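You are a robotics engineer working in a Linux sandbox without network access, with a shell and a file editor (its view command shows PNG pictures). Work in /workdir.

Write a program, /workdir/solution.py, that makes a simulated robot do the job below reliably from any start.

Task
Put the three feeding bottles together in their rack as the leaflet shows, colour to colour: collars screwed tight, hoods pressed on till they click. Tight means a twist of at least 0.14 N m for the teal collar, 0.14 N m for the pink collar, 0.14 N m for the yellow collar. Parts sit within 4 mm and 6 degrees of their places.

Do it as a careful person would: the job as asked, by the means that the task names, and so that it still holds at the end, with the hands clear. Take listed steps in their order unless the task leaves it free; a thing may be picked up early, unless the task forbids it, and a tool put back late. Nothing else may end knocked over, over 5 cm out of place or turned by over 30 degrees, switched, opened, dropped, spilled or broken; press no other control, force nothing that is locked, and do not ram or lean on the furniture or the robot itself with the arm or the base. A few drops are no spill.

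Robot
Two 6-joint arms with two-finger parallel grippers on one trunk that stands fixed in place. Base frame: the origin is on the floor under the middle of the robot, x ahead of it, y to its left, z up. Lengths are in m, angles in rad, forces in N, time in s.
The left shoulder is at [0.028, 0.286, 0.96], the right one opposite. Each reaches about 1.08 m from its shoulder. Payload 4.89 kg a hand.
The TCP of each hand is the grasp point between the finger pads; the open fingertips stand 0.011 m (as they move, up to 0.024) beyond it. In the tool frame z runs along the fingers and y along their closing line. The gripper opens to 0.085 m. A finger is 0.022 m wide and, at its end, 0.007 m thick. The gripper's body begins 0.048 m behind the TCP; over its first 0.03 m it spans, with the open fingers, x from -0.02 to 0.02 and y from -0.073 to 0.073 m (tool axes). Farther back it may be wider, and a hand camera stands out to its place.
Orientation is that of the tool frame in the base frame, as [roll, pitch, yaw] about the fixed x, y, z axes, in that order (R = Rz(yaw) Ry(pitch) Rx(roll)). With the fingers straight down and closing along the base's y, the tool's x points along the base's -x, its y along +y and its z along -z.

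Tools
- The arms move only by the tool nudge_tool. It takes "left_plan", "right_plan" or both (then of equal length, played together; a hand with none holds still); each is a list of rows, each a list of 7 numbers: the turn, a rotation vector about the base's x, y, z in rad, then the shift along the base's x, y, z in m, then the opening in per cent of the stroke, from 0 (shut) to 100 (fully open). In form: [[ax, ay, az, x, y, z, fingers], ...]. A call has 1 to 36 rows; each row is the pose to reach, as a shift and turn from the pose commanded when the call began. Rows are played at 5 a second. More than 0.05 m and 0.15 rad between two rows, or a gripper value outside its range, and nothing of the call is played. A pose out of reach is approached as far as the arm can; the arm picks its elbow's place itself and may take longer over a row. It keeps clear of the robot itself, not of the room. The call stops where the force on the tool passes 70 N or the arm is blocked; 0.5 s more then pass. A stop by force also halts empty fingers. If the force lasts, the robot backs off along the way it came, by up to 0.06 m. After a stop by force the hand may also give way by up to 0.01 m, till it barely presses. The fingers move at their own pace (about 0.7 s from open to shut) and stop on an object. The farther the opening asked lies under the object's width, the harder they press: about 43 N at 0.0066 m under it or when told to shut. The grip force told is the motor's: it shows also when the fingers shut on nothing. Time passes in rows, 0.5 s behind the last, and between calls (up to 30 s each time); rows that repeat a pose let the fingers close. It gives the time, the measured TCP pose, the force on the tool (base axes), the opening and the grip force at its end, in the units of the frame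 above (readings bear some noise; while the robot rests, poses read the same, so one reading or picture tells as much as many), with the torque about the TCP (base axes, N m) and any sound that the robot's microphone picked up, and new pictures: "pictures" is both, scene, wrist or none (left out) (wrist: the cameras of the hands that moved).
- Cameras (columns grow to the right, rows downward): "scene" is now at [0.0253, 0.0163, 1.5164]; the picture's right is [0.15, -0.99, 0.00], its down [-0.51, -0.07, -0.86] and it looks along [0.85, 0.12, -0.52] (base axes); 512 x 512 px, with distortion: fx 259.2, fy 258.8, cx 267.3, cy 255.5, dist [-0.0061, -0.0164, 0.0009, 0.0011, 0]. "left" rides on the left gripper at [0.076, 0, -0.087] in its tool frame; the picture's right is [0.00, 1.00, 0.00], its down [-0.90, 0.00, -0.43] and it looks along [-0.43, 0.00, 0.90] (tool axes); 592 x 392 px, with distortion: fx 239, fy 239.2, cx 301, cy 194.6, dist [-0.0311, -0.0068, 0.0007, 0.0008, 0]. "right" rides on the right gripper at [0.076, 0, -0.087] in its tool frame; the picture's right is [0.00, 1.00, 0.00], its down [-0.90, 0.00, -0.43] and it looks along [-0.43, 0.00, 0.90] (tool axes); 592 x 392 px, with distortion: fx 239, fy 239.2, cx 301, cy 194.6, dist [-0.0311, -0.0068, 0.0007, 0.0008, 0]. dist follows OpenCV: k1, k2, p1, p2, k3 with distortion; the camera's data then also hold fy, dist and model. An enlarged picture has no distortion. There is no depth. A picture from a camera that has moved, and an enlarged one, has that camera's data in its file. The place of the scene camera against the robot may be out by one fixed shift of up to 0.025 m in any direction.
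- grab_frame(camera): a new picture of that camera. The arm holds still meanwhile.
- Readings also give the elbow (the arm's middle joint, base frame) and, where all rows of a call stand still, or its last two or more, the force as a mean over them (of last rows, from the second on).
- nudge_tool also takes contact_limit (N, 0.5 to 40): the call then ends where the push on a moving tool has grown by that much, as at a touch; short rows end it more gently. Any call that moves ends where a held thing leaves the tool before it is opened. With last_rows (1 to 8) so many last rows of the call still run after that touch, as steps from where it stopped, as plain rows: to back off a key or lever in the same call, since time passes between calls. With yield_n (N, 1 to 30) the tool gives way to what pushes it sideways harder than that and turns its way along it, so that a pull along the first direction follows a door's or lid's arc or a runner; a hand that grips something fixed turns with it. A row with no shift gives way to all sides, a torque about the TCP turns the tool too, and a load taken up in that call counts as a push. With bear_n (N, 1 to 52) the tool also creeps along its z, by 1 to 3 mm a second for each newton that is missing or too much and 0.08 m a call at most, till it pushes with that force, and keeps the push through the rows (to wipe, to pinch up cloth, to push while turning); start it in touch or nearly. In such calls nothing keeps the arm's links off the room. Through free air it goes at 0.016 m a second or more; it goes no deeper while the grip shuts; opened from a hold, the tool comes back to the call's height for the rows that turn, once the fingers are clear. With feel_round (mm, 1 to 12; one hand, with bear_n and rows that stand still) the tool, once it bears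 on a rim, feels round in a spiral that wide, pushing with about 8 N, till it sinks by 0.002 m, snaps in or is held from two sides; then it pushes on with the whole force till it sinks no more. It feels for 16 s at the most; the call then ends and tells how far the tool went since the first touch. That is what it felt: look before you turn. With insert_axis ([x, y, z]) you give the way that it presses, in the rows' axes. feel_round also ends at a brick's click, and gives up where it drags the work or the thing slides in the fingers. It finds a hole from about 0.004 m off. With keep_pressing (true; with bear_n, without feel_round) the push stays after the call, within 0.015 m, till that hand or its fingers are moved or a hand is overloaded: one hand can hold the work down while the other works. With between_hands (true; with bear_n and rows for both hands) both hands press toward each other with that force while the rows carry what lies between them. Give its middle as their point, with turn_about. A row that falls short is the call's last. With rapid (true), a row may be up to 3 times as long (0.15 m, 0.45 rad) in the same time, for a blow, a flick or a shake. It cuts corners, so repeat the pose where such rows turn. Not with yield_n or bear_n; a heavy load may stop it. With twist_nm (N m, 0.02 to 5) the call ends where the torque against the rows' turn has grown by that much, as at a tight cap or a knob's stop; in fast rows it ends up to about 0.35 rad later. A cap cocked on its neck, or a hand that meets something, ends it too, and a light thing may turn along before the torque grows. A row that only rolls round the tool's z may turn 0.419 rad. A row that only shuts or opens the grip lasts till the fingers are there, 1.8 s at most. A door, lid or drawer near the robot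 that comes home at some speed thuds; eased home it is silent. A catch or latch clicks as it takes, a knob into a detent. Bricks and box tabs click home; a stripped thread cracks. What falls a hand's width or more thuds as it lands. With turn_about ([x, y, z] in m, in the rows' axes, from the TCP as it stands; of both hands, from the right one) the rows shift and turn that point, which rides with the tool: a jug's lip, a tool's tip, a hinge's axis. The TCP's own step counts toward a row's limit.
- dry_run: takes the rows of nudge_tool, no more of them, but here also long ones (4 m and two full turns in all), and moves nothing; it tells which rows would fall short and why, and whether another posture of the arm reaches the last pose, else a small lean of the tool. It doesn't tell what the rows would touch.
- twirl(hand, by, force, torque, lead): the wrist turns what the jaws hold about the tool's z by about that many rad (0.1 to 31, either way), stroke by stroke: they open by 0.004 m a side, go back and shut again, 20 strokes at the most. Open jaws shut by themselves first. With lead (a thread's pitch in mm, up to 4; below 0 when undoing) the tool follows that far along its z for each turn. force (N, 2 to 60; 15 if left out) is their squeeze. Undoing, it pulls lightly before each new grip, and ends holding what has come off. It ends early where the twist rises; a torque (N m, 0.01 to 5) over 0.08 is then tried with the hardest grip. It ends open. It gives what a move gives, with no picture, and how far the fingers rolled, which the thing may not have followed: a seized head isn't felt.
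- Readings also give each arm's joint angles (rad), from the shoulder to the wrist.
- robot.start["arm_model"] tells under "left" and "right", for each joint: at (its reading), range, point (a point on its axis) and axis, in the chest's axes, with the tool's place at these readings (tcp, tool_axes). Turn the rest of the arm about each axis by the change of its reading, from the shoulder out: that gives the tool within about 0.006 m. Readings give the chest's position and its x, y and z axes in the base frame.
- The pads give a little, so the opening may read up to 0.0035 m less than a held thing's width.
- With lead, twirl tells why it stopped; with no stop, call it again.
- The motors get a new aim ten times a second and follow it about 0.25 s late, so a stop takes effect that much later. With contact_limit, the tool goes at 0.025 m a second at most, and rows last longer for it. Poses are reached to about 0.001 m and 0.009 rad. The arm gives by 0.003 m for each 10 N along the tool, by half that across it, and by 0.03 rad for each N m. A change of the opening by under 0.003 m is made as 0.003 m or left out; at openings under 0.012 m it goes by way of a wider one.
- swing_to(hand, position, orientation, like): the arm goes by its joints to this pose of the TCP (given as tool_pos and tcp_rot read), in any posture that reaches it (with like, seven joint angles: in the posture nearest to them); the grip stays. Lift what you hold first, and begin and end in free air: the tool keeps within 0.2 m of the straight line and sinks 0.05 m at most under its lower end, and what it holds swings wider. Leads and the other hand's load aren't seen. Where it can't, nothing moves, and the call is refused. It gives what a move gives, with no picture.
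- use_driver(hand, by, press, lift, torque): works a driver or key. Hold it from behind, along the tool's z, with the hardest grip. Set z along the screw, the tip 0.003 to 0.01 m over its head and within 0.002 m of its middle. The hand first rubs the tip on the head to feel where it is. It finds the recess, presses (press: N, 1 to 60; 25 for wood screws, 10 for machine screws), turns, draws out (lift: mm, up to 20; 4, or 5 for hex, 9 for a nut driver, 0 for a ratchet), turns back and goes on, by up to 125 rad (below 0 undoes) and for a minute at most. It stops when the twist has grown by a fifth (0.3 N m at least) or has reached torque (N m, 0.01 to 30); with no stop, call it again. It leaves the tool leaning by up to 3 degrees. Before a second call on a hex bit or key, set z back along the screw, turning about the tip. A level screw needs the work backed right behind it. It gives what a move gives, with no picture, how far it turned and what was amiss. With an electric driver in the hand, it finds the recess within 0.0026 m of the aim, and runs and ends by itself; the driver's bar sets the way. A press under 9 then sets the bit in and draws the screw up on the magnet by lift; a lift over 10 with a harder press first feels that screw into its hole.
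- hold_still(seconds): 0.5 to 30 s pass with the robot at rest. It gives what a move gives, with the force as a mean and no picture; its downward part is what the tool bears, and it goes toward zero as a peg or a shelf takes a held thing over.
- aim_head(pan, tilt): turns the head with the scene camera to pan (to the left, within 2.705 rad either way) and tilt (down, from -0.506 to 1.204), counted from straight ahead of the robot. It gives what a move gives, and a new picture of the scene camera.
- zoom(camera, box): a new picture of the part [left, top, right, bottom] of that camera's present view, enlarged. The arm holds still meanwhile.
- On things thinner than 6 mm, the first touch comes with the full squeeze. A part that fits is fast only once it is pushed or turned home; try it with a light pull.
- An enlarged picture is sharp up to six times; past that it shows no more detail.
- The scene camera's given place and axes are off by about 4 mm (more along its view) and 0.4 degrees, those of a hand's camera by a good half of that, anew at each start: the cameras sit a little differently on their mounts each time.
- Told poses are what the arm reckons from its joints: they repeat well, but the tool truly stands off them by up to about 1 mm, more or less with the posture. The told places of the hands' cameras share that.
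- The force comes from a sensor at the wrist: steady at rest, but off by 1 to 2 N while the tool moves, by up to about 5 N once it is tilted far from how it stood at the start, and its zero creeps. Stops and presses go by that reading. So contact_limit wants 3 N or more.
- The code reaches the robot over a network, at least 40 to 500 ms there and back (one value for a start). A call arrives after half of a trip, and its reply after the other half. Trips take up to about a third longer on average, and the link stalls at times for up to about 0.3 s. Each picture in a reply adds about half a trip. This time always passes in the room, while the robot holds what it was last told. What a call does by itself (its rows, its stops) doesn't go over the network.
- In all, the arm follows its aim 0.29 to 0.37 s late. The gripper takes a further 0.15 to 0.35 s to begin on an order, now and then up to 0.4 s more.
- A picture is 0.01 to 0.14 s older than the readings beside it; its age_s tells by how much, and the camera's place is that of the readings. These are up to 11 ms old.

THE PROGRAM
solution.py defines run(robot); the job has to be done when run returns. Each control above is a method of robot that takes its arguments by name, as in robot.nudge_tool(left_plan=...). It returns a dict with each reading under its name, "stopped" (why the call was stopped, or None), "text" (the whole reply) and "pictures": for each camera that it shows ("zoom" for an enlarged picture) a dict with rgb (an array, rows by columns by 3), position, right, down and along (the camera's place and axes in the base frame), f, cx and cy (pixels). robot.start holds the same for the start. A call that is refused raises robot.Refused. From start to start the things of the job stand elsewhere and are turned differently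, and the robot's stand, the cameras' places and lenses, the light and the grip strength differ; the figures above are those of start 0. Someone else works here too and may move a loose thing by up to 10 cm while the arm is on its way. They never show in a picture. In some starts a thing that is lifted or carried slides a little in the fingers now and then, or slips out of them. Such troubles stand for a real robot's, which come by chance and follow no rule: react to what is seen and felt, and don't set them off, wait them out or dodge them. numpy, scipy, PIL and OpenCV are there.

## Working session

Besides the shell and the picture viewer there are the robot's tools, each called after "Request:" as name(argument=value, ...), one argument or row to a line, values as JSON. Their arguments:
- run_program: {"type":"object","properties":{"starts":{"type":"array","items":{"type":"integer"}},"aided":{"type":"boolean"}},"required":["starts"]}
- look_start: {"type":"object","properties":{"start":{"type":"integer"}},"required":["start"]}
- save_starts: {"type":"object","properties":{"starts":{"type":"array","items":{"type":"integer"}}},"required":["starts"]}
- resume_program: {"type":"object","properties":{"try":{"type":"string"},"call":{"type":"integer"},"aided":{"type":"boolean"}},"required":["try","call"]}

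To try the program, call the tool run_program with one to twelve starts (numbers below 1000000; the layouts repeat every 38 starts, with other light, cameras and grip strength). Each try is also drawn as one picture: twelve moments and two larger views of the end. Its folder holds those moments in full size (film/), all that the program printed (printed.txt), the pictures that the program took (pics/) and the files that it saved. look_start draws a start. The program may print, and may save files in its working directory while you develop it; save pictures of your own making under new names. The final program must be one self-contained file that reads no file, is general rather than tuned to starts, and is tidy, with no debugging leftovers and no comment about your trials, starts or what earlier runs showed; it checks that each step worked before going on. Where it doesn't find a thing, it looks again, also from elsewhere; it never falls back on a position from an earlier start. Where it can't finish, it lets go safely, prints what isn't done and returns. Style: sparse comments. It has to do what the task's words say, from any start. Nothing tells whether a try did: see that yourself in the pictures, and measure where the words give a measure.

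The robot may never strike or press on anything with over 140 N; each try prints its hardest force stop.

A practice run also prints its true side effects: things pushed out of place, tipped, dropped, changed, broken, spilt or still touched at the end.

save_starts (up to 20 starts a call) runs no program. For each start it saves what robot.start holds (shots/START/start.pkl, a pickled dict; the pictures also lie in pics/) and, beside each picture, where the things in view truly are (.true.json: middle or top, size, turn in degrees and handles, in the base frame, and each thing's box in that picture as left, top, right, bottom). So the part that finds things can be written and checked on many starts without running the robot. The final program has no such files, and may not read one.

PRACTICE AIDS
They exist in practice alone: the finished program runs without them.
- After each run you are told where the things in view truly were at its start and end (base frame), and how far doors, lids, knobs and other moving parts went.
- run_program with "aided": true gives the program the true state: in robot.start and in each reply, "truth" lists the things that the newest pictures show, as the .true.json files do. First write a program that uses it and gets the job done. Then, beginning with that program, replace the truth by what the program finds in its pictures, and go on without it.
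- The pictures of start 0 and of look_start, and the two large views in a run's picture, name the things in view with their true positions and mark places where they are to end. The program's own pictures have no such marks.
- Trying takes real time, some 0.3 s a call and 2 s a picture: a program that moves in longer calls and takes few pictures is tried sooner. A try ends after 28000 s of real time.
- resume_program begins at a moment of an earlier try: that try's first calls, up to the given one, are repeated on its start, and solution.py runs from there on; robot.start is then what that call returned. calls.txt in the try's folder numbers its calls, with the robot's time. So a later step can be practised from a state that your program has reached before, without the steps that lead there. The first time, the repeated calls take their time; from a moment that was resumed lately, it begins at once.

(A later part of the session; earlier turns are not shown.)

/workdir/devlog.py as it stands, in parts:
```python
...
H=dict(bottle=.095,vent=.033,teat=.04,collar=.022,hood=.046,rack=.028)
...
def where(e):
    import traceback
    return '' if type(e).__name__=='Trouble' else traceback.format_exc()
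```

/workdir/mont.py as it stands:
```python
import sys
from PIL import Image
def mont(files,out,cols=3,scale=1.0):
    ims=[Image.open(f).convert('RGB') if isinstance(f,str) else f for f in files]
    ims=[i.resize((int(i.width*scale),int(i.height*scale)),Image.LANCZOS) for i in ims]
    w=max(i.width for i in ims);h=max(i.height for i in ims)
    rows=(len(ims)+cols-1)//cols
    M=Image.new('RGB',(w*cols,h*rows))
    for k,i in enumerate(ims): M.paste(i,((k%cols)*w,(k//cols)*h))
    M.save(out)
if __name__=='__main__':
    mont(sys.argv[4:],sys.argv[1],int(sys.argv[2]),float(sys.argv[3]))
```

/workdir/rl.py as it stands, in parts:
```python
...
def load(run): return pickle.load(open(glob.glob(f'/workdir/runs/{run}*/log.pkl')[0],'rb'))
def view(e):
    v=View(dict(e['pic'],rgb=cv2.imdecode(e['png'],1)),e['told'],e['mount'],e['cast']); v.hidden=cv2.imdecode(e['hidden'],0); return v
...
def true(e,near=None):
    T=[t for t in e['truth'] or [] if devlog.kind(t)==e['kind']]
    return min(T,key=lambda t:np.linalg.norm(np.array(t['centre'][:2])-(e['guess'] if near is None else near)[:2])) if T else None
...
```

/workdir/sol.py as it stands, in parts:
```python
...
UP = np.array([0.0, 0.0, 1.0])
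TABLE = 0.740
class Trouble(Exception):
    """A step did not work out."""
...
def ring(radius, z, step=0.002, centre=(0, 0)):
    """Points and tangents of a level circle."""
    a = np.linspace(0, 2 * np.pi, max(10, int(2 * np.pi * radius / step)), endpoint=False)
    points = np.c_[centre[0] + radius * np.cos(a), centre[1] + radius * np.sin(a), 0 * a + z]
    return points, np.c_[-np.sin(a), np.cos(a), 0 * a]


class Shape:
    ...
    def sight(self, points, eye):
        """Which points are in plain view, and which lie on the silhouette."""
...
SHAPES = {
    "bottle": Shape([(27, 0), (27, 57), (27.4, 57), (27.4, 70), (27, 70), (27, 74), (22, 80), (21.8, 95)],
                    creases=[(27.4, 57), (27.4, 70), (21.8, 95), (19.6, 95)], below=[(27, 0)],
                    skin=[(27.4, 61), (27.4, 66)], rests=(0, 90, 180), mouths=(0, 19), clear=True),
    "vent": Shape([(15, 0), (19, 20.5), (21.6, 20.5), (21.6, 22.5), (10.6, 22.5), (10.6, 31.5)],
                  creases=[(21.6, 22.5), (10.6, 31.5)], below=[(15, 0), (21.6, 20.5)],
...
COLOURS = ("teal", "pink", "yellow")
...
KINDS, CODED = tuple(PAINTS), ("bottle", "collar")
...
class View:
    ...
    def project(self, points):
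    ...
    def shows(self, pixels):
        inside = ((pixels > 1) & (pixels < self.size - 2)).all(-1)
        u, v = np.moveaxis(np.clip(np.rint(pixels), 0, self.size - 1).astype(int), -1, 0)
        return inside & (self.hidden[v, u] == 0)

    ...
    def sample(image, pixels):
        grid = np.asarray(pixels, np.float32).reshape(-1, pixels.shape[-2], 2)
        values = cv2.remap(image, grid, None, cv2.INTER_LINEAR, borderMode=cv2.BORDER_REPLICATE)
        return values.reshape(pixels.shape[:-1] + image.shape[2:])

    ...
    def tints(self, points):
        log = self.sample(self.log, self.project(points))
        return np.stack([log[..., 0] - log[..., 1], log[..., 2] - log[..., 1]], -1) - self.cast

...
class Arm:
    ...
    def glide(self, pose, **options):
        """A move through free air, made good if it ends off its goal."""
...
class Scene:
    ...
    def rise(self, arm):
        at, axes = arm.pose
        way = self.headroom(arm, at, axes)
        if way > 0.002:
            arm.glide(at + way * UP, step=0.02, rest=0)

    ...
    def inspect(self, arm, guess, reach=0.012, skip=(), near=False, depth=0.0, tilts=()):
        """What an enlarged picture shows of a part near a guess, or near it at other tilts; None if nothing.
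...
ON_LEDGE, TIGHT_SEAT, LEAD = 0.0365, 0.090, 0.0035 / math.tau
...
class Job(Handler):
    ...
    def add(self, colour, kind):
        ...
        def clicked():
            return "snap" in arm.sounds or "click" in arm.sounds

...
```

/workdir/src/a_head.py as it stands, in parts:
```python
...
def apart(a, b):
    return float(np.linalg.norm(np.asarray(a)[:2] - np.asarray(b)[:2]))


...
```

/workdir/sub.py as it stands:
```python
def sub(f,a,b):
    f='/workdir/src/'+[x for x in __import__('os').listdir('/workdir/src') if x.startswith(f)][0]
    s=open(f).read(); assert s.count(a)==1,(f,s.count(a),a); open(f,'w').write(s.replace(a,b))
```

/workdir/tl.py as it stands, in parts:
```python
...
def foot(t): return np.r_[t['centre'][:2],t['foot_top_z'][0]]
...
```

```bash
cd /workdir && cat devlog.py build.sh rl.py sm.sh nt.sh tr.sh xb.sh sub.py; cat resume.json
```

```text
import numpy as np, pickle, math
from scipy.spatial.transform import Rotation as Rot
class G: robot=None; truth=None; calls=0; log=[]; last={}; T={}
def things(t): return t['things'] if isinstance(t,dict) else t
class Enough(BaseException): pass
class Wrap:
    def __init__(s,r): s.r=r; s.start=r.start; s.Refused=r.Refused
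    def __getattr__(s,name):
        f=getattr(s.r,name)
        def g(**kw):
            if G.calls>=G.until: raise Enough()
            rep=f(**kw); G.calls+=1
            with open('trace.txt','a') as o:
              if 'left_tool_pos' in rep:
                sd='right' if 'right_plan' in kw or kw.get('camera')=='right' else 'left'; pl=kw.get(sd+'_plan')
                ff=lambda v,k,n:' '.join(f'{x*k:.{n}f}' for x in v)
                print(f'[{G.calls}]',name[:5],sd[0],*( [len(pl),'d=',ff(pl[-1][3:6],1e3,1),f'r={pl[-1][2]:.2f} o={pl[-1][6]*.85:.1f}'] if pl else []),*[f'{k[:4]}={v}' for k,v in kw.items() if 'plan' not in k and k not in('box','camera')],
                  '| p=',ff(rep[sd+'_tool_pos'],1e3,1),f"y={rep[sd+'_tcp_rot'][2]:.2f}",'F=',ff(rep[sd+'_ft_force'],1,1),f"T={rep[sd+'_ft_torque'][2]:.2f} w={rep[sd+'_grip_width']*1e3:.1f} g={rep[sd+'_finger_force']:.0f}",(rep['stopped'] or '')[17:60],rep.get('heard') or '',file=o)
            if rep.get('truth') and rep.get('pictures'): G.truth=things(rep['truth'])
            if rep.get('pictures'): G.last=list(rep['pictures'].values())[0]
            if rep.get('heard') and rep['heard']!='snap': note('HEARD',rep['heard'])
            return rep
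        return g
def wrap(r):
    G.robot=Wrap(r); G.calls=0; G.log=[]; G.truth=None; return G.robot
def fmt(a):
    if hasattr(a,'readings'):
        f=lambda v,k,n:' '.join(f'{x*k:.{n}f}' for x in v)
        return f"{a.side[0].upper()} p={f(a.read('tool_pos'),1e3,1)} F={f(a.read('ft_force'),1,1)} Tz={a.read('ft_torque')[2]:.2f} w={a.width*1e3:.1f} g={float(a.read('finger_force')):.0f}"
    return str(a)
def note(*a):
    with open('notes.txt','a') as f: print(f'[{G.calls}]',*map(fmt,a),file=f)
def kind(t):
    n=t['name']
    return 'tray' if 'tray' in n else 'bottle' if 'feeding' in n else [k for k in('rack','vent','teat','collar','hood','') if k in n][0]
H=dict(bottle=.095,vent=.033,teat=.04,collar=.022,hood=.046,rack=.028)
def keep(tag,arm,view,k,guess,fit,good,shares,**more):
    import cv2
    err=''
    if G.truth and fit is not None and k in H:
        mid=fit.foot+fit.axes[:,2]*H[k]/2
        T=[t for t in G.truth if kind(t)==k]
        if T:
            t=min(T,key=lambda t:np.linalg.norm(t['centre']-mid)); e=(mid-t['centre'])*1e3
            err='err '+' '.join(f'{x:.1f}' for x in e)+f" t{t['tilt']}" if np.linalg.norm(e)<30 else 'FALSE'
    pic={key:val for key,val in G.last.items() if key!='rgb'}
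    G.log.append(dict(tag=tag,call=G.calls,side=arm.side,kind=k,guess=np.array(guess),good=good,png=cv2.imencode('.png',view.rgb)[1],hidden=cv2.imencode('.png',view.hidden)[1],
        pic=pic,told=view.told,mount=arm.mount.copy(),cast=view.cast,pose=arm.pose,width=arm.width,truth=G.truth,load=arm.load and (arm.load.kind,arm.load.foot,arm.load.axes),
        fit=fit and (fit.foot,fit.axes,fit.score,fit.shown),**more))
    sh=' '.join(f'{c[0]}{s:.2f}' for c,s in shares.items() if s>.02)
    note(tag,arm.side[0].upper(),k,'ok' if good else 'NO',*( [np.round(fit.foot*1e3,1),f's{fit.score:.2f} v{fit.shown:.2f} lean{math.degrees(math.acos(min(1,fit.axes[2,2]))):.0f}'] if fit else []),sh,err)
def finish(job):
    pickle.dump(G.log,open('log.pkl','wb'))
    print('END calls',G.calls,'clock',job.left.readings['clock'])

# ---- checkpoints, so that resume_program can go on with the job's state
import os, json
def _plain(x,memo):
    if isinstance(x,(list,tuple)): return type(x)(_plain(v,memo) for v in x)
    if isinstance(x,dict): return {k:_plain(v,memo) for k,v in x.items()}
    if type(x).__name__ in('Part','Fit','Grip'): return {'__cls':type(x).__name__,'d':_plain(vars(x),memo)}
    return x
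def _rich(x,g):
    if isinstance(x,(list,tuple)): return type(x)(_rich(v,g) for v in x)
    if isinstance(x,dict):
        if '__cls' in x:
            o=g[x['__cls']].__new__(g[x['__cls']]); vars(o).update(_rich(x['d'],g)); return o
        return {k:_rich(v,g) for k,v in x.items()}
    return x
def checkpoint(job,tag=''):
    st={k:v for k,v in vars(job).items() if k not in('left','right','arms')}
    arms={s:{k:getattr(getattr(job,s),k) for k in('mount','cast','calibrated','opening','load','grip')} for s in('left','right')}
    st=_plain(dict(job=st,arms=arms),None)
    st['job']['room']=st['job']['room'].astype(np.float16)
    G.T[G.calls]=st; G.tags.append((G.calls,tag and ''.join(w[0] for w in tag.replace('-',' ').split()[::-1])))
G.tags=[]
def resume():
    p='/workdir/resume.json'
    if not os.path.exists(p): return None
    import glob
    r=json.load(open(p)); d=pickle.load(open(glob.glob(f"/workdir/runs/{r['run']}*/state.pkl")[0],'rb'))
    return r['call'],d
def wrap(r):
    G.robot=Wrap(r); G.calls=0; G.log=[]; G.truth=None; G.T={}; G.tags=[]; G.res=None; G.until=json.load(open('/workdir/resume.json')).get('until' if float(r.start['clock'])>0 else 'cap',1500)
    if float(r.start['clock'])>0:
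        G.res=resume(); call,d=G.res
        G.calls=call; G.T={c:s for c,s in d['states'].items() if c<=call}; G.start=d['start']
        G.robot.start=dict(d['start'],**{k:v for k,v in r.start.items() if k!='pictures'})
        G.now=dict(G.robot.start); G.robot.start=d['start']
    else: G.start={k:v for k,v in r.start.items()}
    return G.robot
def restore(job,g):
    if not G.res: return
    call,d=G.res; R=json.load(open('/workdir/resume.json')); st=_rich(d['states'][R.get('state',call)],g)
    vars(job).update(st['job']); job.room=job.room.astype(float); job.room=np.pad(job.room,((0,0),(0,g['FIELD'].shape[1]-job.room.shape[1])))
    for s in('left','right'): vars(getattr(job,s)).update(st['arms'][s])
    job.left.readings.update(G.now)
def finish(job):
    pickle.dump(G.log,open('log.pkl','wb'))
    pickle.dump(dict(states=G.T,start=G.start),open('state.pkl','wb'))
    note('checkpoints',' '.join(f'{c}:{t}' for c,t in G.tags))
    print('END calls',G.calls,'clock',job.left.readings['clock'])

def sure(): return bool(G.res) and 'state' not in json.load(open('/workdir/resume.json'))
def where(e):
    import traceback
    return '' if type(e).__name__=='Trouble' else traceback.format_exc()
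#!/bin/bash
# ./build.sh [out]  dev build;  ./build.sh final  strips the #DBG lines into solution.py
cd /workdir
if [ "$1" = final ]; then cat src/*.py | grep -v '#DBG' > solution.py
else (echo "import sys; sys.path.insert(0,'/workdir')"; cat src/*.py) > ${1:-solution.py}; fi
"""replay helpers for run logs"""
import pickle,glob,sys,numpy as np,cv2
from sol import *
from mont import mont
from PIL import Image
import devlog
def load(run): return pickle.load(open(glob.glob(f'/workdir/runs/{run}*/log.pkl')[0],'rb'))
def view(e):
    v=View(dict(e['pic'],rgb=cv2.imdecode(e['png'],1)),e['told'],e['mount'],e['cast']); v.hidden=cv2.imdecode(e['hidden'],0); return v
def shape(e): return RACK if e['kind']=='rack' else SHAPES[e['kind']]
def draw(e,fit=None,text=''):
    v=view(e); im=v.rgb.copy()
    for c in cv2.findContours(v.hidden,cv2.RETR_LIST,cv2.CHAIN_APPROX_SIMPLE)[0]: cv2.polylines(im,[c],True,(0,255,0),1)
    f=fit or e['fit']
    if f:
        foot,axes,score=f[:3]
        for p in v.project(foot+shape(e).contour((v.at-foot)@axes,.003)[0]@axes.T): cv2.circle(im,tuple(np.rint(p*8).astype(int)),8,(255,0,0),-1,cv2.LINE_AA,3)
        text+=' %.2f'%score
    cv2.putText(im,f"{e['call']} {e['tag']} {e['kind']}"+text,(5,22),0,.7,(255,0,0),2)
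    return Image.fromarray(im)
def true(e,near=None):
    T=[t for t in e['truth'] or [] if devlog.kind(t)==e['kind']]
    return min(T,key=lambda t:np.linalg.norm(np.array(t['centre'][:2])-(e['guess'] if near is None else near)[:2])) if T else None
if __name__=='__main__':
    L=load(sys.argv[1]); calls=list(map(int,sys.argv[2:]))
    ims=[draw(e) for e in L if e['call'] in calls]
    mont(ims,'/workdir/v/a.png',min(3,len(ims)),1 if len(ims)<=6 else .8)
#!/bin/bash
# summary of runs: troubles, odd stops, tilts
for d in /workdir/runs/$1*; do echo "== $(basename $d)"; grep "TROUBLE\|HEARD\|stop stopped\|drag\|push \|survey {'" $d/notes.txt | grep -v "torque grew" | sed 's/; the commanded pose is now the measured one//; s/stopped in row [0-9]* //' | cut -c1-${W:-150} | head -${N:-10}; done
#!/bin/bash
# nt.sh RUN from to : notes of a run between two call numbers
awk -F'[][]' -v a=${2:-0} -v b=${3:-99999} '$2>=a && $2<=b' /workdir/runs/$1*/notes.txt | cut -c1-${W:-200}
#!/bin/bash
# nt.sh RUN from to : notes of a run between two call numbers
awk -F'[][]' -v a=${2:-0} -v b=${3:-99999} '$2>=a && $2<=b' /workdir/runs/$1*/trace.txt | cut -c1-${W:-200}
#!/bin/bash
cd /workdir; ./build.sh; cat $1 >> solution.py
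def sub(f,a,b):
    f='/workdir/src/'+[x for x in __import__('os').listdir('/workdir/src') if x.startswith(f)][0]
    s=open(f).read(); assert s.count(a)==1,(f,s.count(a),a); open(f,'w').write(s.replace(a,b))
{"run":"024_start13","call":98,"state":88,"until":260,"cap":900}
```

```bash
cd /workdir && ./build.sh sol.py && W=150 ./nt.sh 026_start13 98 200 && python3 rl.py 026_start13 172 173 174 175 176 177
```

```text
[101] tray [843.   0. 740.] 0.03 0.74 0.68 1.0
[102] inspect R collar NO [8.434e+02 7.000e-01 7.450e+02] s0.85 v1.00 lean0 y0.08 err -0.6 0.7 1.0 t0
[103] inspect R collar ok [839.2  85.6 745. ] s0.77 v1.00 lean0 p1.00 err -0.8 0.6 1.0 t0
[104] inspect R collar ok [847.7 -84.3 744.8] s0.87 v1.00 lean0 t1.00 err -0.3 0.7 0.8 t0
[105] inspect R teat ok [767.4  62.3 744. ] s0.95 v1.00 lean0 a0.81 err -0.6 2.3 -0.0 t0
[106] inspect R teat ok [767.8 -88.  743.7] s0.92 v1.00 lean0 a1.00 err -0.2 1.0 -0.3 t0
[107] inspect R teat NO [847.6   3.5 744. ] s0.42 v1.00 lean0 a0.46 FALSE
[108] inspect R teat ok [770.6 204.4 739.9] s0.84 v1.00 lean0 a0.83 err -0.4 3.4 -0.1 t0
[109] inspect R bottle NO [824.8 -33.  744.1] s0.37 v1.00 lean0 y0.08 FALSE
[110] inspect R bottle NO [817.1  42.7 743.8] s0.25 v1.00 lean0 p0.08 FALSE
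[111] inspect R hood ok [839.2  -8.2 744. ] s0.48 v1.00 lean0  FALSE
[112] inspect R hood ok [927.7 -80.6 744.3] s0.65 v1.00 lean0  err -0.3 0.4 0.3 t0
[113] inspect R hood ok [923.5   4.7 744.3] s0.65 v1.00 lean0  err -0.5 0.7 0.3 t0
[116] tray [839. 604. 740.] 0.0 0.87 0.88 1.0
[116] tray [839. 604. 740.] 0.0 0.87 0.88 1.0
[116] tray [839. 604. 740.] 0.0 0.87 0.88 1.0
[117] rack L rack ok [853.6 325.1 740.5] s0.78 v0.99 lean0  err -0.4 0.1 0.5 t0
[118] inspect L collar NO [1055.9  862.9  740. ] s0.15 v1.00 lean0 y1.00 FALSE
[119] inspect L collar NO [1087.1  940.1  740. ] s0.20 v1.00 lean0 y0.40 FALSE
[120] inspect L collar NO [1102.1  835.1  740. ] s0.24 v0.49 lean0 y0.90 FALSE
[121] inspect L vent ok [784.9 520.4 744. ] s0.98 v1.00 lean0 b1.00 err -0.1 0.4 0.5 t0
[122] inspect L vent ok [784.8 605.5 743.6] s0.95 v1.00 lean0 b1.00 err -0.2 0.5 0.1 t0
[123] inspect L vent ok [824.7 706.3 743.7] s0.92 v1.00 lean0 b1.00 err -0.3 0.3 0.2 t0
[124] inspect L bottle NO [824.6 126.1 743.9] s0.18 v1.00 lean0 p0.14 y0.04 FALSE
[125] inspect L bottle NO [1017.   808.1  740. ] s0.18 v0.98 lean0 y0.28 FALSE
[126] inspect L bottle NO [821.9 166.6 740. ] s0.25 v1.00 lean0  FALSE
[127] inspect L bottle NO [1074.6  809.6  740. ] s0.27 v0.29 lean0  FALSE
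[128] inspect L bottle NO [984.4 852.6 739.9] s0.13 v1.00 lean0 y0.10 FALSE
[130] tray [844.  -0. 740.] 0.03 0.76 0.75 1.0
[130] tray [839. 594. 740.] 0.0 0.68 0.78 0.85
[131] rack L rack ok [853.7 325.2 740.1] s0.63 v1.00 lean0  err -0.3 0.2 0.1 t0
[132] inspect L bottle NO [823.1  46.2 744. ] s0.29 v1.00 lean0  FALSE
[133] inspect L bottle NO [1098.1  830.7  739.9] s0.13 v0.49 lean0 y0.59 FALSE
[136] tray [842.  -0. 740.] 0.03 0.55 0.91 0.74
[137] inspect R bottle NO [ 816.  -112.7  744. ] s0.29 v0.73 lean0 t0.34 FALSE
[138] inspect R bottle NO [806.9  34.4 744. ] s0.21 v1.00 lean0 p0.41 FALSE
[139] inspect R bottle NO [ 790.4 -134.5  740.1] s0.25 v0.90 lean0 t0.12 FALSE
[140] inspect R bottle NO [790.4   4.8 744.2] s0.34 v1.00 lean0 p0.05 FALSE
[142] tray [842.  -1. 740.] 0.03 0.77 0.83 1.0
[145] tray [837. 605. 740.] 0.0 0.7 0.96 0.88
[146] inspect L collar NO [1070.1  805.5  740. ] s0.16 v1.00 lean0 y1.00 FALSE
[147] inspect L collar NO [1098.   814.9  739.9] s0.22 v0.87 lean0 y0.80 FALSE
[148] inspect L collar NO [1069.4  841.8  740.1] s0.19 v0.57 lean0 y0.83 FALSE
[149] inspect L bottle NO [1017.2  786.4  740.2] s0.18 v0.82 lean0  FALSE
[150] inspect L bottle NO [809.7 157.2 739.8] s0.24 v0.72 lean0 p0.36 FALSE
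[152] tray [843.  -0. 740.] 0.03 0.61 0.82 0.85
[152] tray [831. 602. 740.] 0.0 0.57 0.92 0.79
[153] inspect L bottle NO [814.5 -48.9 744. ] s0.25 v0.66 lean0 t0.55 FALSE
[154] inspect L bottle NO [1044.   834.8  740.2] s0.17 v0.46 lean0 y0.56 FALSE
[155] inspect L bottle NO [789.1  97.9 744.1] s0.32 v1.00 lean0  FALSE
[156] inspect L bottle NO [723.2  76.  744.1] s0.22 v1.00 lean0  FALSE
[158] tray [839. 604. 740.] 0.0 0.59 0.93 0.69
[159] rack L rack NO  
[160] rack L rack NO  
[161] rack L rack NO  
[162] inspect L collar NO [1064.7  887.5  739.9] s0.22 v1.00 lean0 y1.00 FALSE
[163] inspect L bottle NO [833.8  34.1 744. ] s0.21 v1.00 lean0 t0.02 y0.11 FALSE
[164] inspect L bottle NO [829.4 136.6 743.9] s0.21 v0.95 lean0  FALSE
[165] inspect L bottle NO [1024.1  820.3  739.8] s0.15 v1.00 lean0 y0.41 FALSE
[166] inspect L bottle NO [1093.5  827.9  740.2] s0.17 v1.00 lean0 y0.30 FALSE
[167] inspect L bottle NO [1045.1  935.3  740. ] s0.22 v0.38 lean0 y0.11 FALSE
[167] survey {'bottle': ['yellow'], 'collar': ['yellow']} 2 True
[169] inspect L hood NO [769.4 296.3 840.7] s0.29 v1.00 lean0  FALSE
[169]    seated None
[170] inspect L collar NO [772.5 301.1 829.6] s0.41 v1.00 lean0  FALSE
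[170]    seated None
[171] inspect L teat NO [771.8 300.9 838.9] s0.87 v1.00 lean0  FALSE
[171]    seated None
[172] inspect L vent NO [771.4 300.9 819.2] s0.78 v1.00 lean0  FALSE
[172]    seated None
[173] inspect L bottle NO [772.1 300.8 744.1] s0.84 v1.00 lean0  err 1.1 0.8 -1.4 t0
[173]    seated None
[174] inspect L bottle NO [772.1 300.7 744.1] s0.81 v1.00 lean0  err 1.1 0.7 -1.4 t0
[176] inspect L hood NO [851.3 320.8 845.1] s0.27 v1.00 lean0  FALSE
[176]    seated None
[177] inspect L collar NO [850.6 321.2 829.1] s0.42 v1.00 lean0  FALSE
[177]    seated None
[178] inspect L teat NO [853.5 324.8 838.2] s0.85 v1.00 lean0  FALSE
[178]    seated None
[179] inspect L vent NO [853.1 324.8 818.8] s0.75 v1.00 lean0  FALSE
[179]    seated None
[180] inspect L bottle ok [853.7 324.7 744. ] s0.87 v1.00 lean0 p0.47 err 0.7 0.7 -1.5 t0
[180]    seated [-0.  -0.6 -2. ]
[182] inspect L hood NO [932.7 344.8 852.9] s0.19 v1.00 lean0  FALSE
[182]    seated None
[183] inspect L collar NO [927.9 344.3 840.7] s0.25 v1.00 lean0 y0.04 FALSE
[183]    seated None
[184] inspect L teat NO [930.8 344.  841.7] s0.24 v1.00 lean0 a0.23 FALSE
[184]    seated None
[185] inspect L vent NO [933.1 346.1 822.8] s0.27 v1.00 lean0  FALSE
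[185]    seated None
[186] inspect L bottle NO [935.7 348.1 751.5] s0.22 v0.99 lean0  FALSE
[186]    seated None
[187] inspect L bottle NO [928.5 349.6 733.7] s0.22 v1.00 lean0  FALSE
[187] fallen? bottle [0.912 0.876 0.74 ] 0.64
[189] inspect L bottle ok [958.2 860.2 767.5] s0.53 v1.00 lean91 y0.65 err 0.1 0.1 1.1 t90
[189] fallen? bottle [0.771 0.297 0.74 ] 0.52
[191] inspect L bottle NO [792.  290.5 748. ] s0.51 v1.00 lean18 t0.10 err 7.6 -2.7 0.1 t0
[192] inspect L bottle NO [772.1 300.3 862.7] s0.41 v1.00 lean179  err 0.5 0.7 22.2 t0
[192] fallen? bottle [1.092 0.777 0.74 ] 0.44
[194] inspect L bottle NO [1112.5  849.2  769.3] s0.17 v1.00 lean92 y0.42 FALSE
[194] fallen? bottle [1.044 0.771 0.74 ] 0.43
[196] inspect L bottle NO [1075.6  849.3  768.8] s0.18 v1.00 lean92 y0.50 FALSE
[196] fallen? bottle [0.996 0.819 0.74 ] 0.42
[198] inspect L bottle NO [991.4 850.4 767.6] s0.43 v1.00 lean90  FALSE
[198] fallen? bottle [0.774 0.333 0.74 ] 0.41
[200] inspect L bottle NO [773.5 298.6 740.4] s0.41 v1.00 lean0  err 2.5 -1.4 -5.1 t0
```

View /workdir/v/a.png

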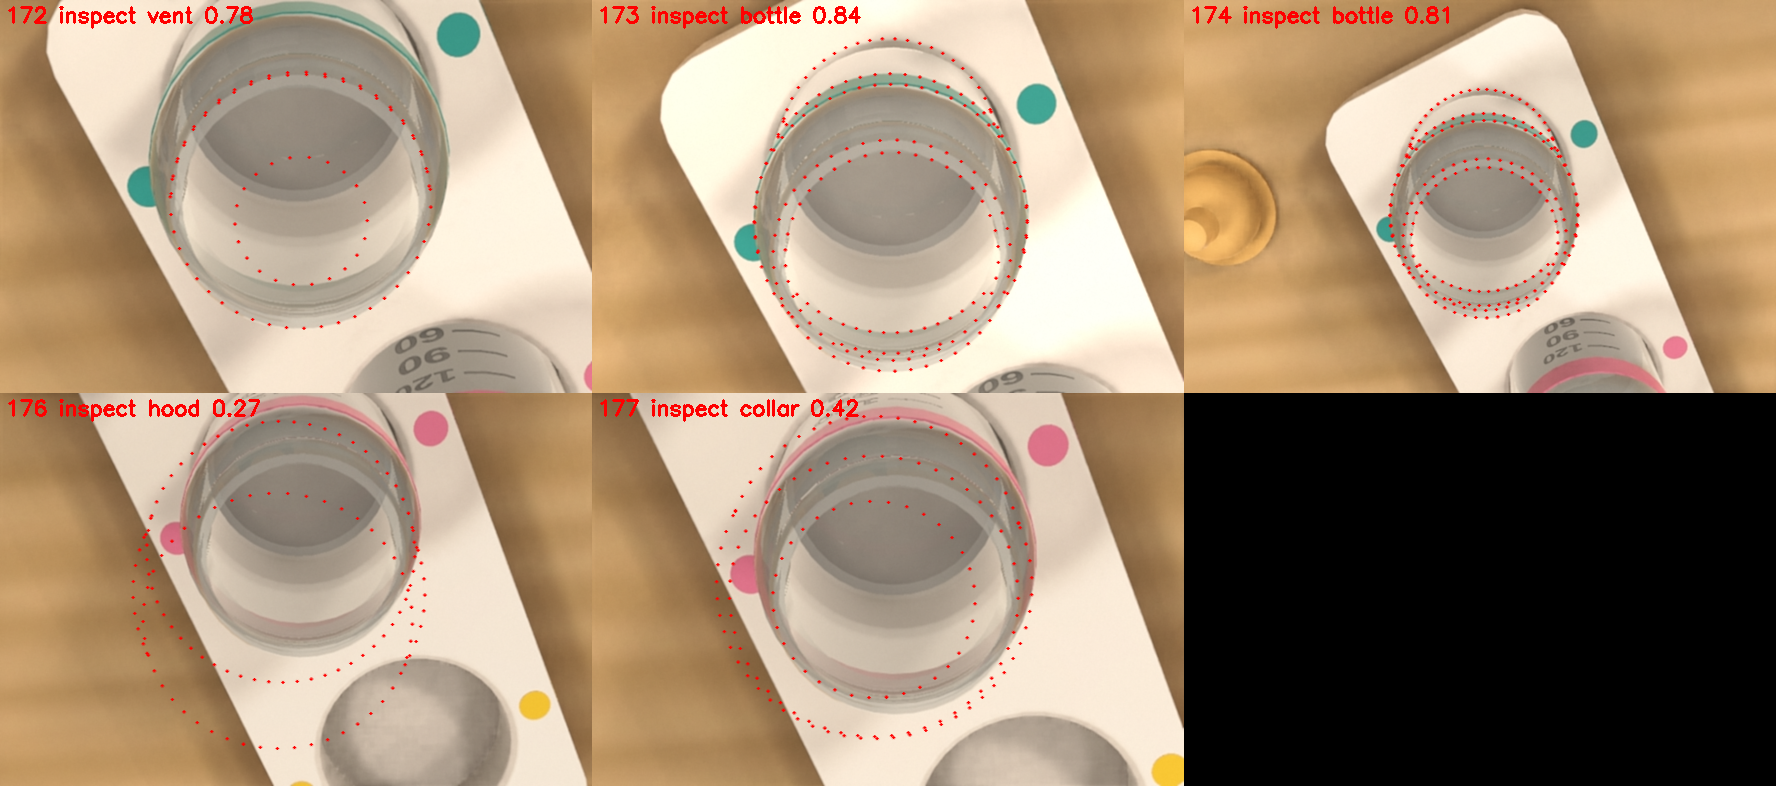

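```bash
cd /workdir && cat > /tmp/t1.py <<'E'
import sys; sys.path.insert(0,'/workdir')
from rl import *
L=load('026_start13')
for e in L:
    if e['call'] in (102,103,104,173,174,180,189):
        v=view(e); f=e['fit']; sh=SHAPES[e['kind']]
        pts=np.vstack([ring(r,z,0.005)[0] for r,z in sh.skin]); eye=(v.at-f[0])@f[1]
        seen=sh.sight(pts,eye)[0] if sh.clear else np.ones(len(pts),bool)
        t=v.tints(f[0]+pts@f[1].T)[seen]
        rgb=v.sample(v.rgb,v.project(f[0]+pts@f[1].T)[None])[0][seen]
        print(e['call'],e['kind'],'cast',np.round(e['cast'],2),len(t),'tint pct',np.round(np.percentile(t,[15,50,85],axis=0).T,2).tolist(),np.median(rgb,0))
E
python3 /tmp/t1.py; python3 rl.py 026_start13 102 103 104 107 111 189; grep -n "collar" runs/024_start13/notes.txt | head -5
```

```text
102 collar cast [ 0.15 -0.11] 25 tint pct [[-0.14, -0.12, -0.1], [-0.73, -0.66, -0.62]] [254. 249. 101.]
103 collar cast [ 0.15 -0.11] 25 tint pct [[0.27, 0.3, 0.33], [0.17, 0.18, 0.19]] [254. 152. 166.]
104 collar cast [ 0.15 -0.11] 25 tint pct [[-0.82, -0.81, -0.8], [-0.03, -0.02, -0.02]] [ 88. 193. 165.]
173 bottle cast [ 0.06 -0.07] 45 tint pct [[-0.21, -0.11, -0.01], [-0.06, -0.04, -0.02]] [163. 176. 157.]
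174 bottle cast [ 0.06 -0.07] 45 tint pct [[-0.18, -0.08, -0.01], [-0.05, -0.04, -0.02]] [161. 166. 146.]
180 bottle cast [ 0.06 -0.07] 43 tint pct [[0.03, 0.23, 0.3], [-0.01, 0.04, 0.07]] [220. 160. 157.]
189 bottle cast [ 0.06 -0.07] 34 tint pct [[-0.06, -0.06, 0.2], [-0.85, -0.48, -0.39]] [255. 254. 131.]
8:[14] inspect R collar ok [ 8.432e+02 -3.000e-01  7.446e+02] s0.85 v1.00 lean0 y1.00 err -0.8 -0.3 0.6 t0
9:[15] inspect R collar ok [847.6 -85.3 744.8] s0.86 v1.00 lean0 t1.00 err -0.4 -0.3 0.8 t0
10:[16] inspect R collar ok [838.9  84.8 744.7] s0.79 v1.00 lean0 p1.00 err -1.1 -0.2 0.7 t0
73:[102] inspect R collar ok [8.433e+02 2.000e-01 7.447e+02] s0.84 v1.00 lean0 y1.00 err -0.7 0.2 0.7 t0
74:[103] inspect R collar ok [847.3 -84.9 745.2] s0.86 v1.00 lean0 t1.00 err -0.7 0.1 1.2 t0
```

View /workdir/v/a.png

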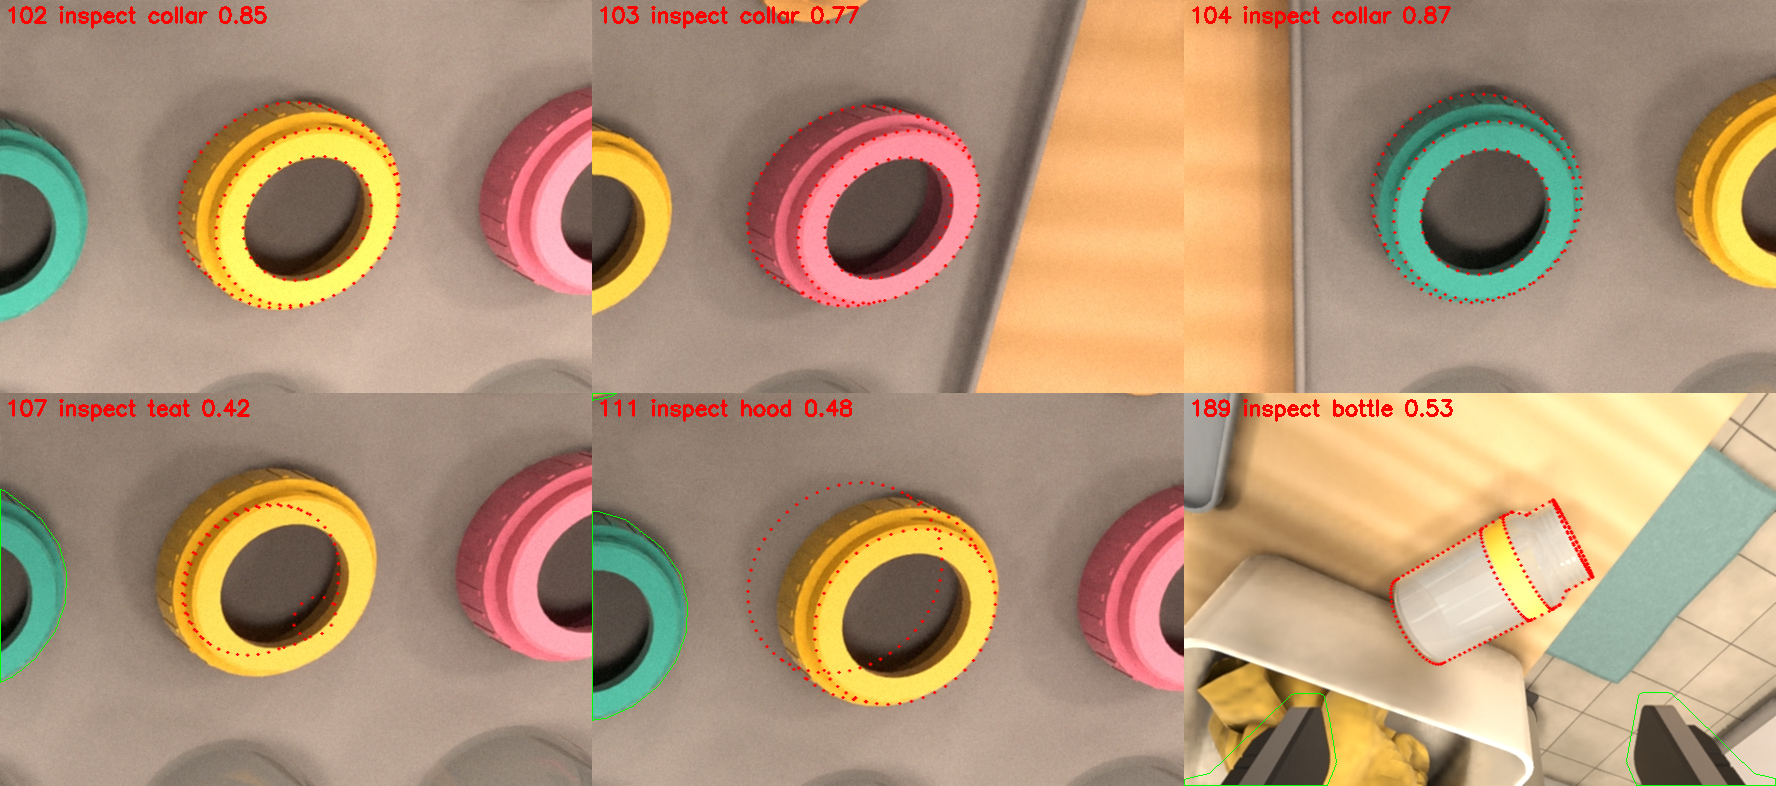

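```bash
cd /workdir && ls runs | tr '\n' ' '; cat > /tmp/t2.py <<'E'
import sys; sys.path.insert(0,'/workdir')
from rl import *
import os,collections
R=collections.defaultdict(list)
for d in sorted(glob.glob('/workdir/runs/02[0-6]*')+glob.glob('/workdir/runs/01[89]*')):
    if not os.path.exists(d+'/log.pkl'): continue
    try: L=pickle.load(open(d+'/log.pkl','rb'))
    except Exception as x: continue
    for e in L:
        if e['tag']!='inspect' or e['kind'] not in('collar','vent','teat') or not e['fit'] or not e['truth']: continue
        f=e['fit']; t=true(e,f[0])
        if not t or apart(t['centre'],f[0])>.004 or t['tilt']>5 or f[2]<.6 or abs(t['centre'][2]-f[0][2]-devlog.H[e['kind']]/2)>.004: continue
        v=view(e); sh=SHAPES[e['kind']]
        pts=f[0]+np.vstack([ring(r,z,0.005)[0] for r,z in sh.skin]); ok=v.shows(v.project(pts))
        if ok.sum()<8: continue
        tt=np.median(v.tints(pts)[ok],0); rgb=np.median(v.sample(v.rgb,v.project(pts)[None])[0][ok],0)
        c=[c for c in COLOURS if c in t['name']]
        R[c[0] if c and e['kind']=='collar' else e['kind']].append(np.r_[tt,rgb])
for k,a in R.items():
    a=np.array(a); print(k,len(a),'clipped %.2f'%(a[:,2]>250).mean())
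    print(np.round(np.percentile(a,[0,2,50,98,100],axis=0).T,2).tolist())
E
python3 /tmp/t2.py
```

```text
002_start1 004_start0 005_start1 006_start22 007_start22 008_start22 009_start22 010_start22 011_start22 012_start22 013_start22 014_start38 014_start41 014_start47 014_start48 014_start51 014_start66 014_start67 014_start75 015_start22 016_start22 017_start22 018_start22 019_start3 019_start4 019_start5 019_start6 020_start5 021_start5 022_start2 022_start3 022_start4 022_start6 023_start2 023_start7 023_start8 023_start9 024_start10 024_start11 024_start12 024_start13 024_start7 024_start8 025_start11 025_start8 026_start13 teat 412 clipped 0.03
[[0.05, 0.16, 0.2, 0.22, 0.23], [-0.44, -0.43, -0.41, -0.34, -0.33], [67.0, 84.61, 191.5, 253.0, 255.0], [54.0, 64.22, 147.75, 199.89, 235.5], [33.0, 36.0, 85.5, 124.5, 146.0]]
yellow 141 clipped 0.10
[[-0.12, 0.02, 0.16, 0.18, 0.19], [-1.09, -1.08, -1.02, -0.66, -0.66], [109.0, 141.2, 220.0, 255.0, 255.0], [88.0, 110.2, 180.0, 238.2, 249.0], [22.0, 24.0, 45.0, 105.6, 114.0]]
teal 159 clipped 0.00
[[-0.85, -0.85, -0.81, -0.67, -0.65], [-0.05, -0.05, -0.03, -0.01, -0.01], [27.0, 31.0, 56.0, 78.2, 93.0], [79.0, 86.48, 155.0, 192.52, 235.0], [71.0, 84.0, 144.0, 179.84, 220.0]]
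pink 136 clipped 0.20
[[0.28, 0.32, 0.49, 0.53, 0.53], [0.16, 0.16, 0.19, 0.21, 0.21], [114.0, 137.0, 225.0, 255.0, 255.0], [55.0, 77.7, 127.0, 164.9, 175.0], [66.0, 93.7, 155.0, 197.3, 214.0]]
vent 414 clipped 0.00
[[-0.37, -0.37, -0.35, -0.32, -0.3], [0.2, 0.26, 0.3, 0.32, 0.32], [50.5, 61.26, 98.0, 142.48, 162.0], [78.0, 90.0, 144.5, 199.48, 221.0], [105.0, 120.52, 192.0, 255.0, 255.0]]
```

```bash
cd /workdir && cat > /tmp/p1.py <<'E'
from sub import sub
sub('c_','''        log = self.sample(self.log, self.project(points))
        return np.stack([log[..., 0] - log[..., 1], log[..., 2] - log[..., 1]], -1) - self.cast
''','''        log = self.sample(self.log, self.project(points))
        red, blue = (log[..., channel] - log[..., 1] - cast for channel, cast in zip((0, 2), self.cast))
        # Where red is burnt out, a warm colour is redder than it reads.
        red = np.where(log[..., 0] > math.log(275), np.maximum(red, np.minimum(-0.5 * blue, 0.15)), red)
        return np.stack([red, blue], -1)
''')
sub('b_','''    fast: bool = False
''','')
sub('f_','''        seen = self.inspect(self.left, seat, 0.005, self.stacks[colour], depth=0.006)
''','''        # From above, too little shows of a bottle's band to tell its colour.
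        seen = self.inspect(self.left, seat, 0.005, self.stacks[colour], near=kind == "bottle", depth=0.006)
''')
sub('f_','''(kind not in CODED or seen.part.colour == colour))''','''(kind != "collar" or seen.part.colour == colour))''')
sub('g_','''        self.rack_shift, self.checked = np.zeros(3), False
''','''        self.rack_shift, self.fastened, self.checked = np.zeros(3), set(), False
''')
sub('g_','''        collar.foot, collar.fast = np.r_[seen.part.foot[:2], TABLE + TIGHT_SEAT], True
''','''        collar.foot = np.r_[seen.part.foot[:2], TABLE + TIGHT_SEAT]
        self.fastened.add((colour, "collar"))
''')
sub('g_','''        hood.fast, arm.sounds = clicked(), ""
        arm.glide(top + 0.03 * UP, step=0.01)
        if not hood.fast:
            raise Trouble("the hood didn't click")
''','''        if not clicked():
            raise Trouble("the hood didn't click")
        self.fastened.add((colour, "hood"))
        arm.sounds = ""
        arm.glide(top + 0.03 * UP, step=0.01)
''')
sub('g_','''        stack.append(seat)
        self.rise(arm)
''','''        stack.append(seat)
        self.fastened.discard((colour, kind))
        self.rise(arm)
''')
sub('g_','''        stack, index = self.stacks[colour], KINDS.index(kind)
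        return len(stack) > index and (stack[index].fast or kind not in ("collar", "hood"))
''','''        in_place = len(self.stacks[colour]) > KINDS.index(kind)
        return in_place and (kind not in ("collar", "hood") or (colour, kind) in self.fastened)
''')
E
python3 /tmp/p1.py && ./build.sh && ./build.sh sol.py && python3 -c "import sol" && echo '{"run":"024_start13","call":98,"state":88,"until":290,"cap":900}' > resume.json
```

```text
(no output)
```

Request:
resume_program(
  try="024_start13",
  call=98,
  aided=true,
)

```text
start 13: the program ran to its end; ended at 457 s after 192 calls; force stops 0; side effects: fb teat0 is still touched; picture: runs/027_start13/film.png
truly, at the start (base frame, m): bottle rack middle [0.854, 0.325, 0.754], turned 16.0 degrees; teal feeding bottle middle [0.882, 0.613, 0.791], turned 34.0 degrees; air vent middle [0.837, 0.711, 0.76], turned 9.0 degrees; bottle teat middle [0.771, 0.201, 0.76], turned -73.0 degrees; pink feeding bottle middle [0.873, 0.519, 0.791], turned -75.0 degrees; air vent middle [0.785, 0.605, 0.76], turned -90.0 degrees; bottle teat middle [0.768, 0.06, 0.764], turned -4.0 degrees; yellow feeding bottle middle [0.905, 0.69, 0.791], turned -90.0 degrees; air vent middle [0.785, 0.52, 0.76], turned -90.0 degrees; bottle teat middle [0.768, -0.089, 0.764], turned -87.0 degrees; teal collar middle [0.848, -0.085, 0.755], turned -87.0 degrees; bottle hood middle [0.919, 0.089, 0.767], turned -87.0 degrees; pink collar middle [0.84, 0.085, 0.755], turned -87.0 degrees; bottle hood middle [0.924, 0.004, 0.767], turned -87.0 degrees; yellow collar middle [0.844, 0.0, 0.755], turned -87.0 degrees; bottle hood middle [0.928, -0.081, 0.767], turned -87.0 degrees
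truly, at the end (base frame, m): bottle rack middle [0.854, 0.325, 0.754], turned 16.0 degrees; teal feeding bottle middle [0.771, 0.3, 0.793], turned -4.0 degrees; air vent middle [0.934, 0.349, 0.837], turned -9.0 degrees; bottle teat middle [0.771, 0.201, 0.76], turned -73.0 degrees; pink feeding bottle middle [0.853, 0.324, 0.793], turned -88.0 degrees; air vent middle [0.853, 0.324, 0.837], turned -111.0 degrees; bottle teat middle [0.768, 0.06, 0.764], turned -4.0 degrees; yellow feeding bottle middle [0.934, 0.349, 0.793], turned -156.0 degrees; air vent middle [0.771, 0.3, 0.837], turned -108.0 degrees; bottle teat middle [0.768, -0.089, 0.764], turned -87.0 degrees; teal collar middle [0.848, -0.085, 0.755], turned -87.0 degrees; bottle hood middle [0.919, 0.089, 0.767], turned -87.0 degrees; pink collar middle [0.84, 0.085, 0.755], turned -87.0 degrees; bottle hood middle [0.924, 0.004, 0.767], turned -87.0 degrees; yellow collar middle [0.844, 0.0, 0.755], turned -87.0 degrees; bottle hood middle [0.928, -0.081, 0.767], turned -87.0 degrees
END calls 290 clock 457.3
```

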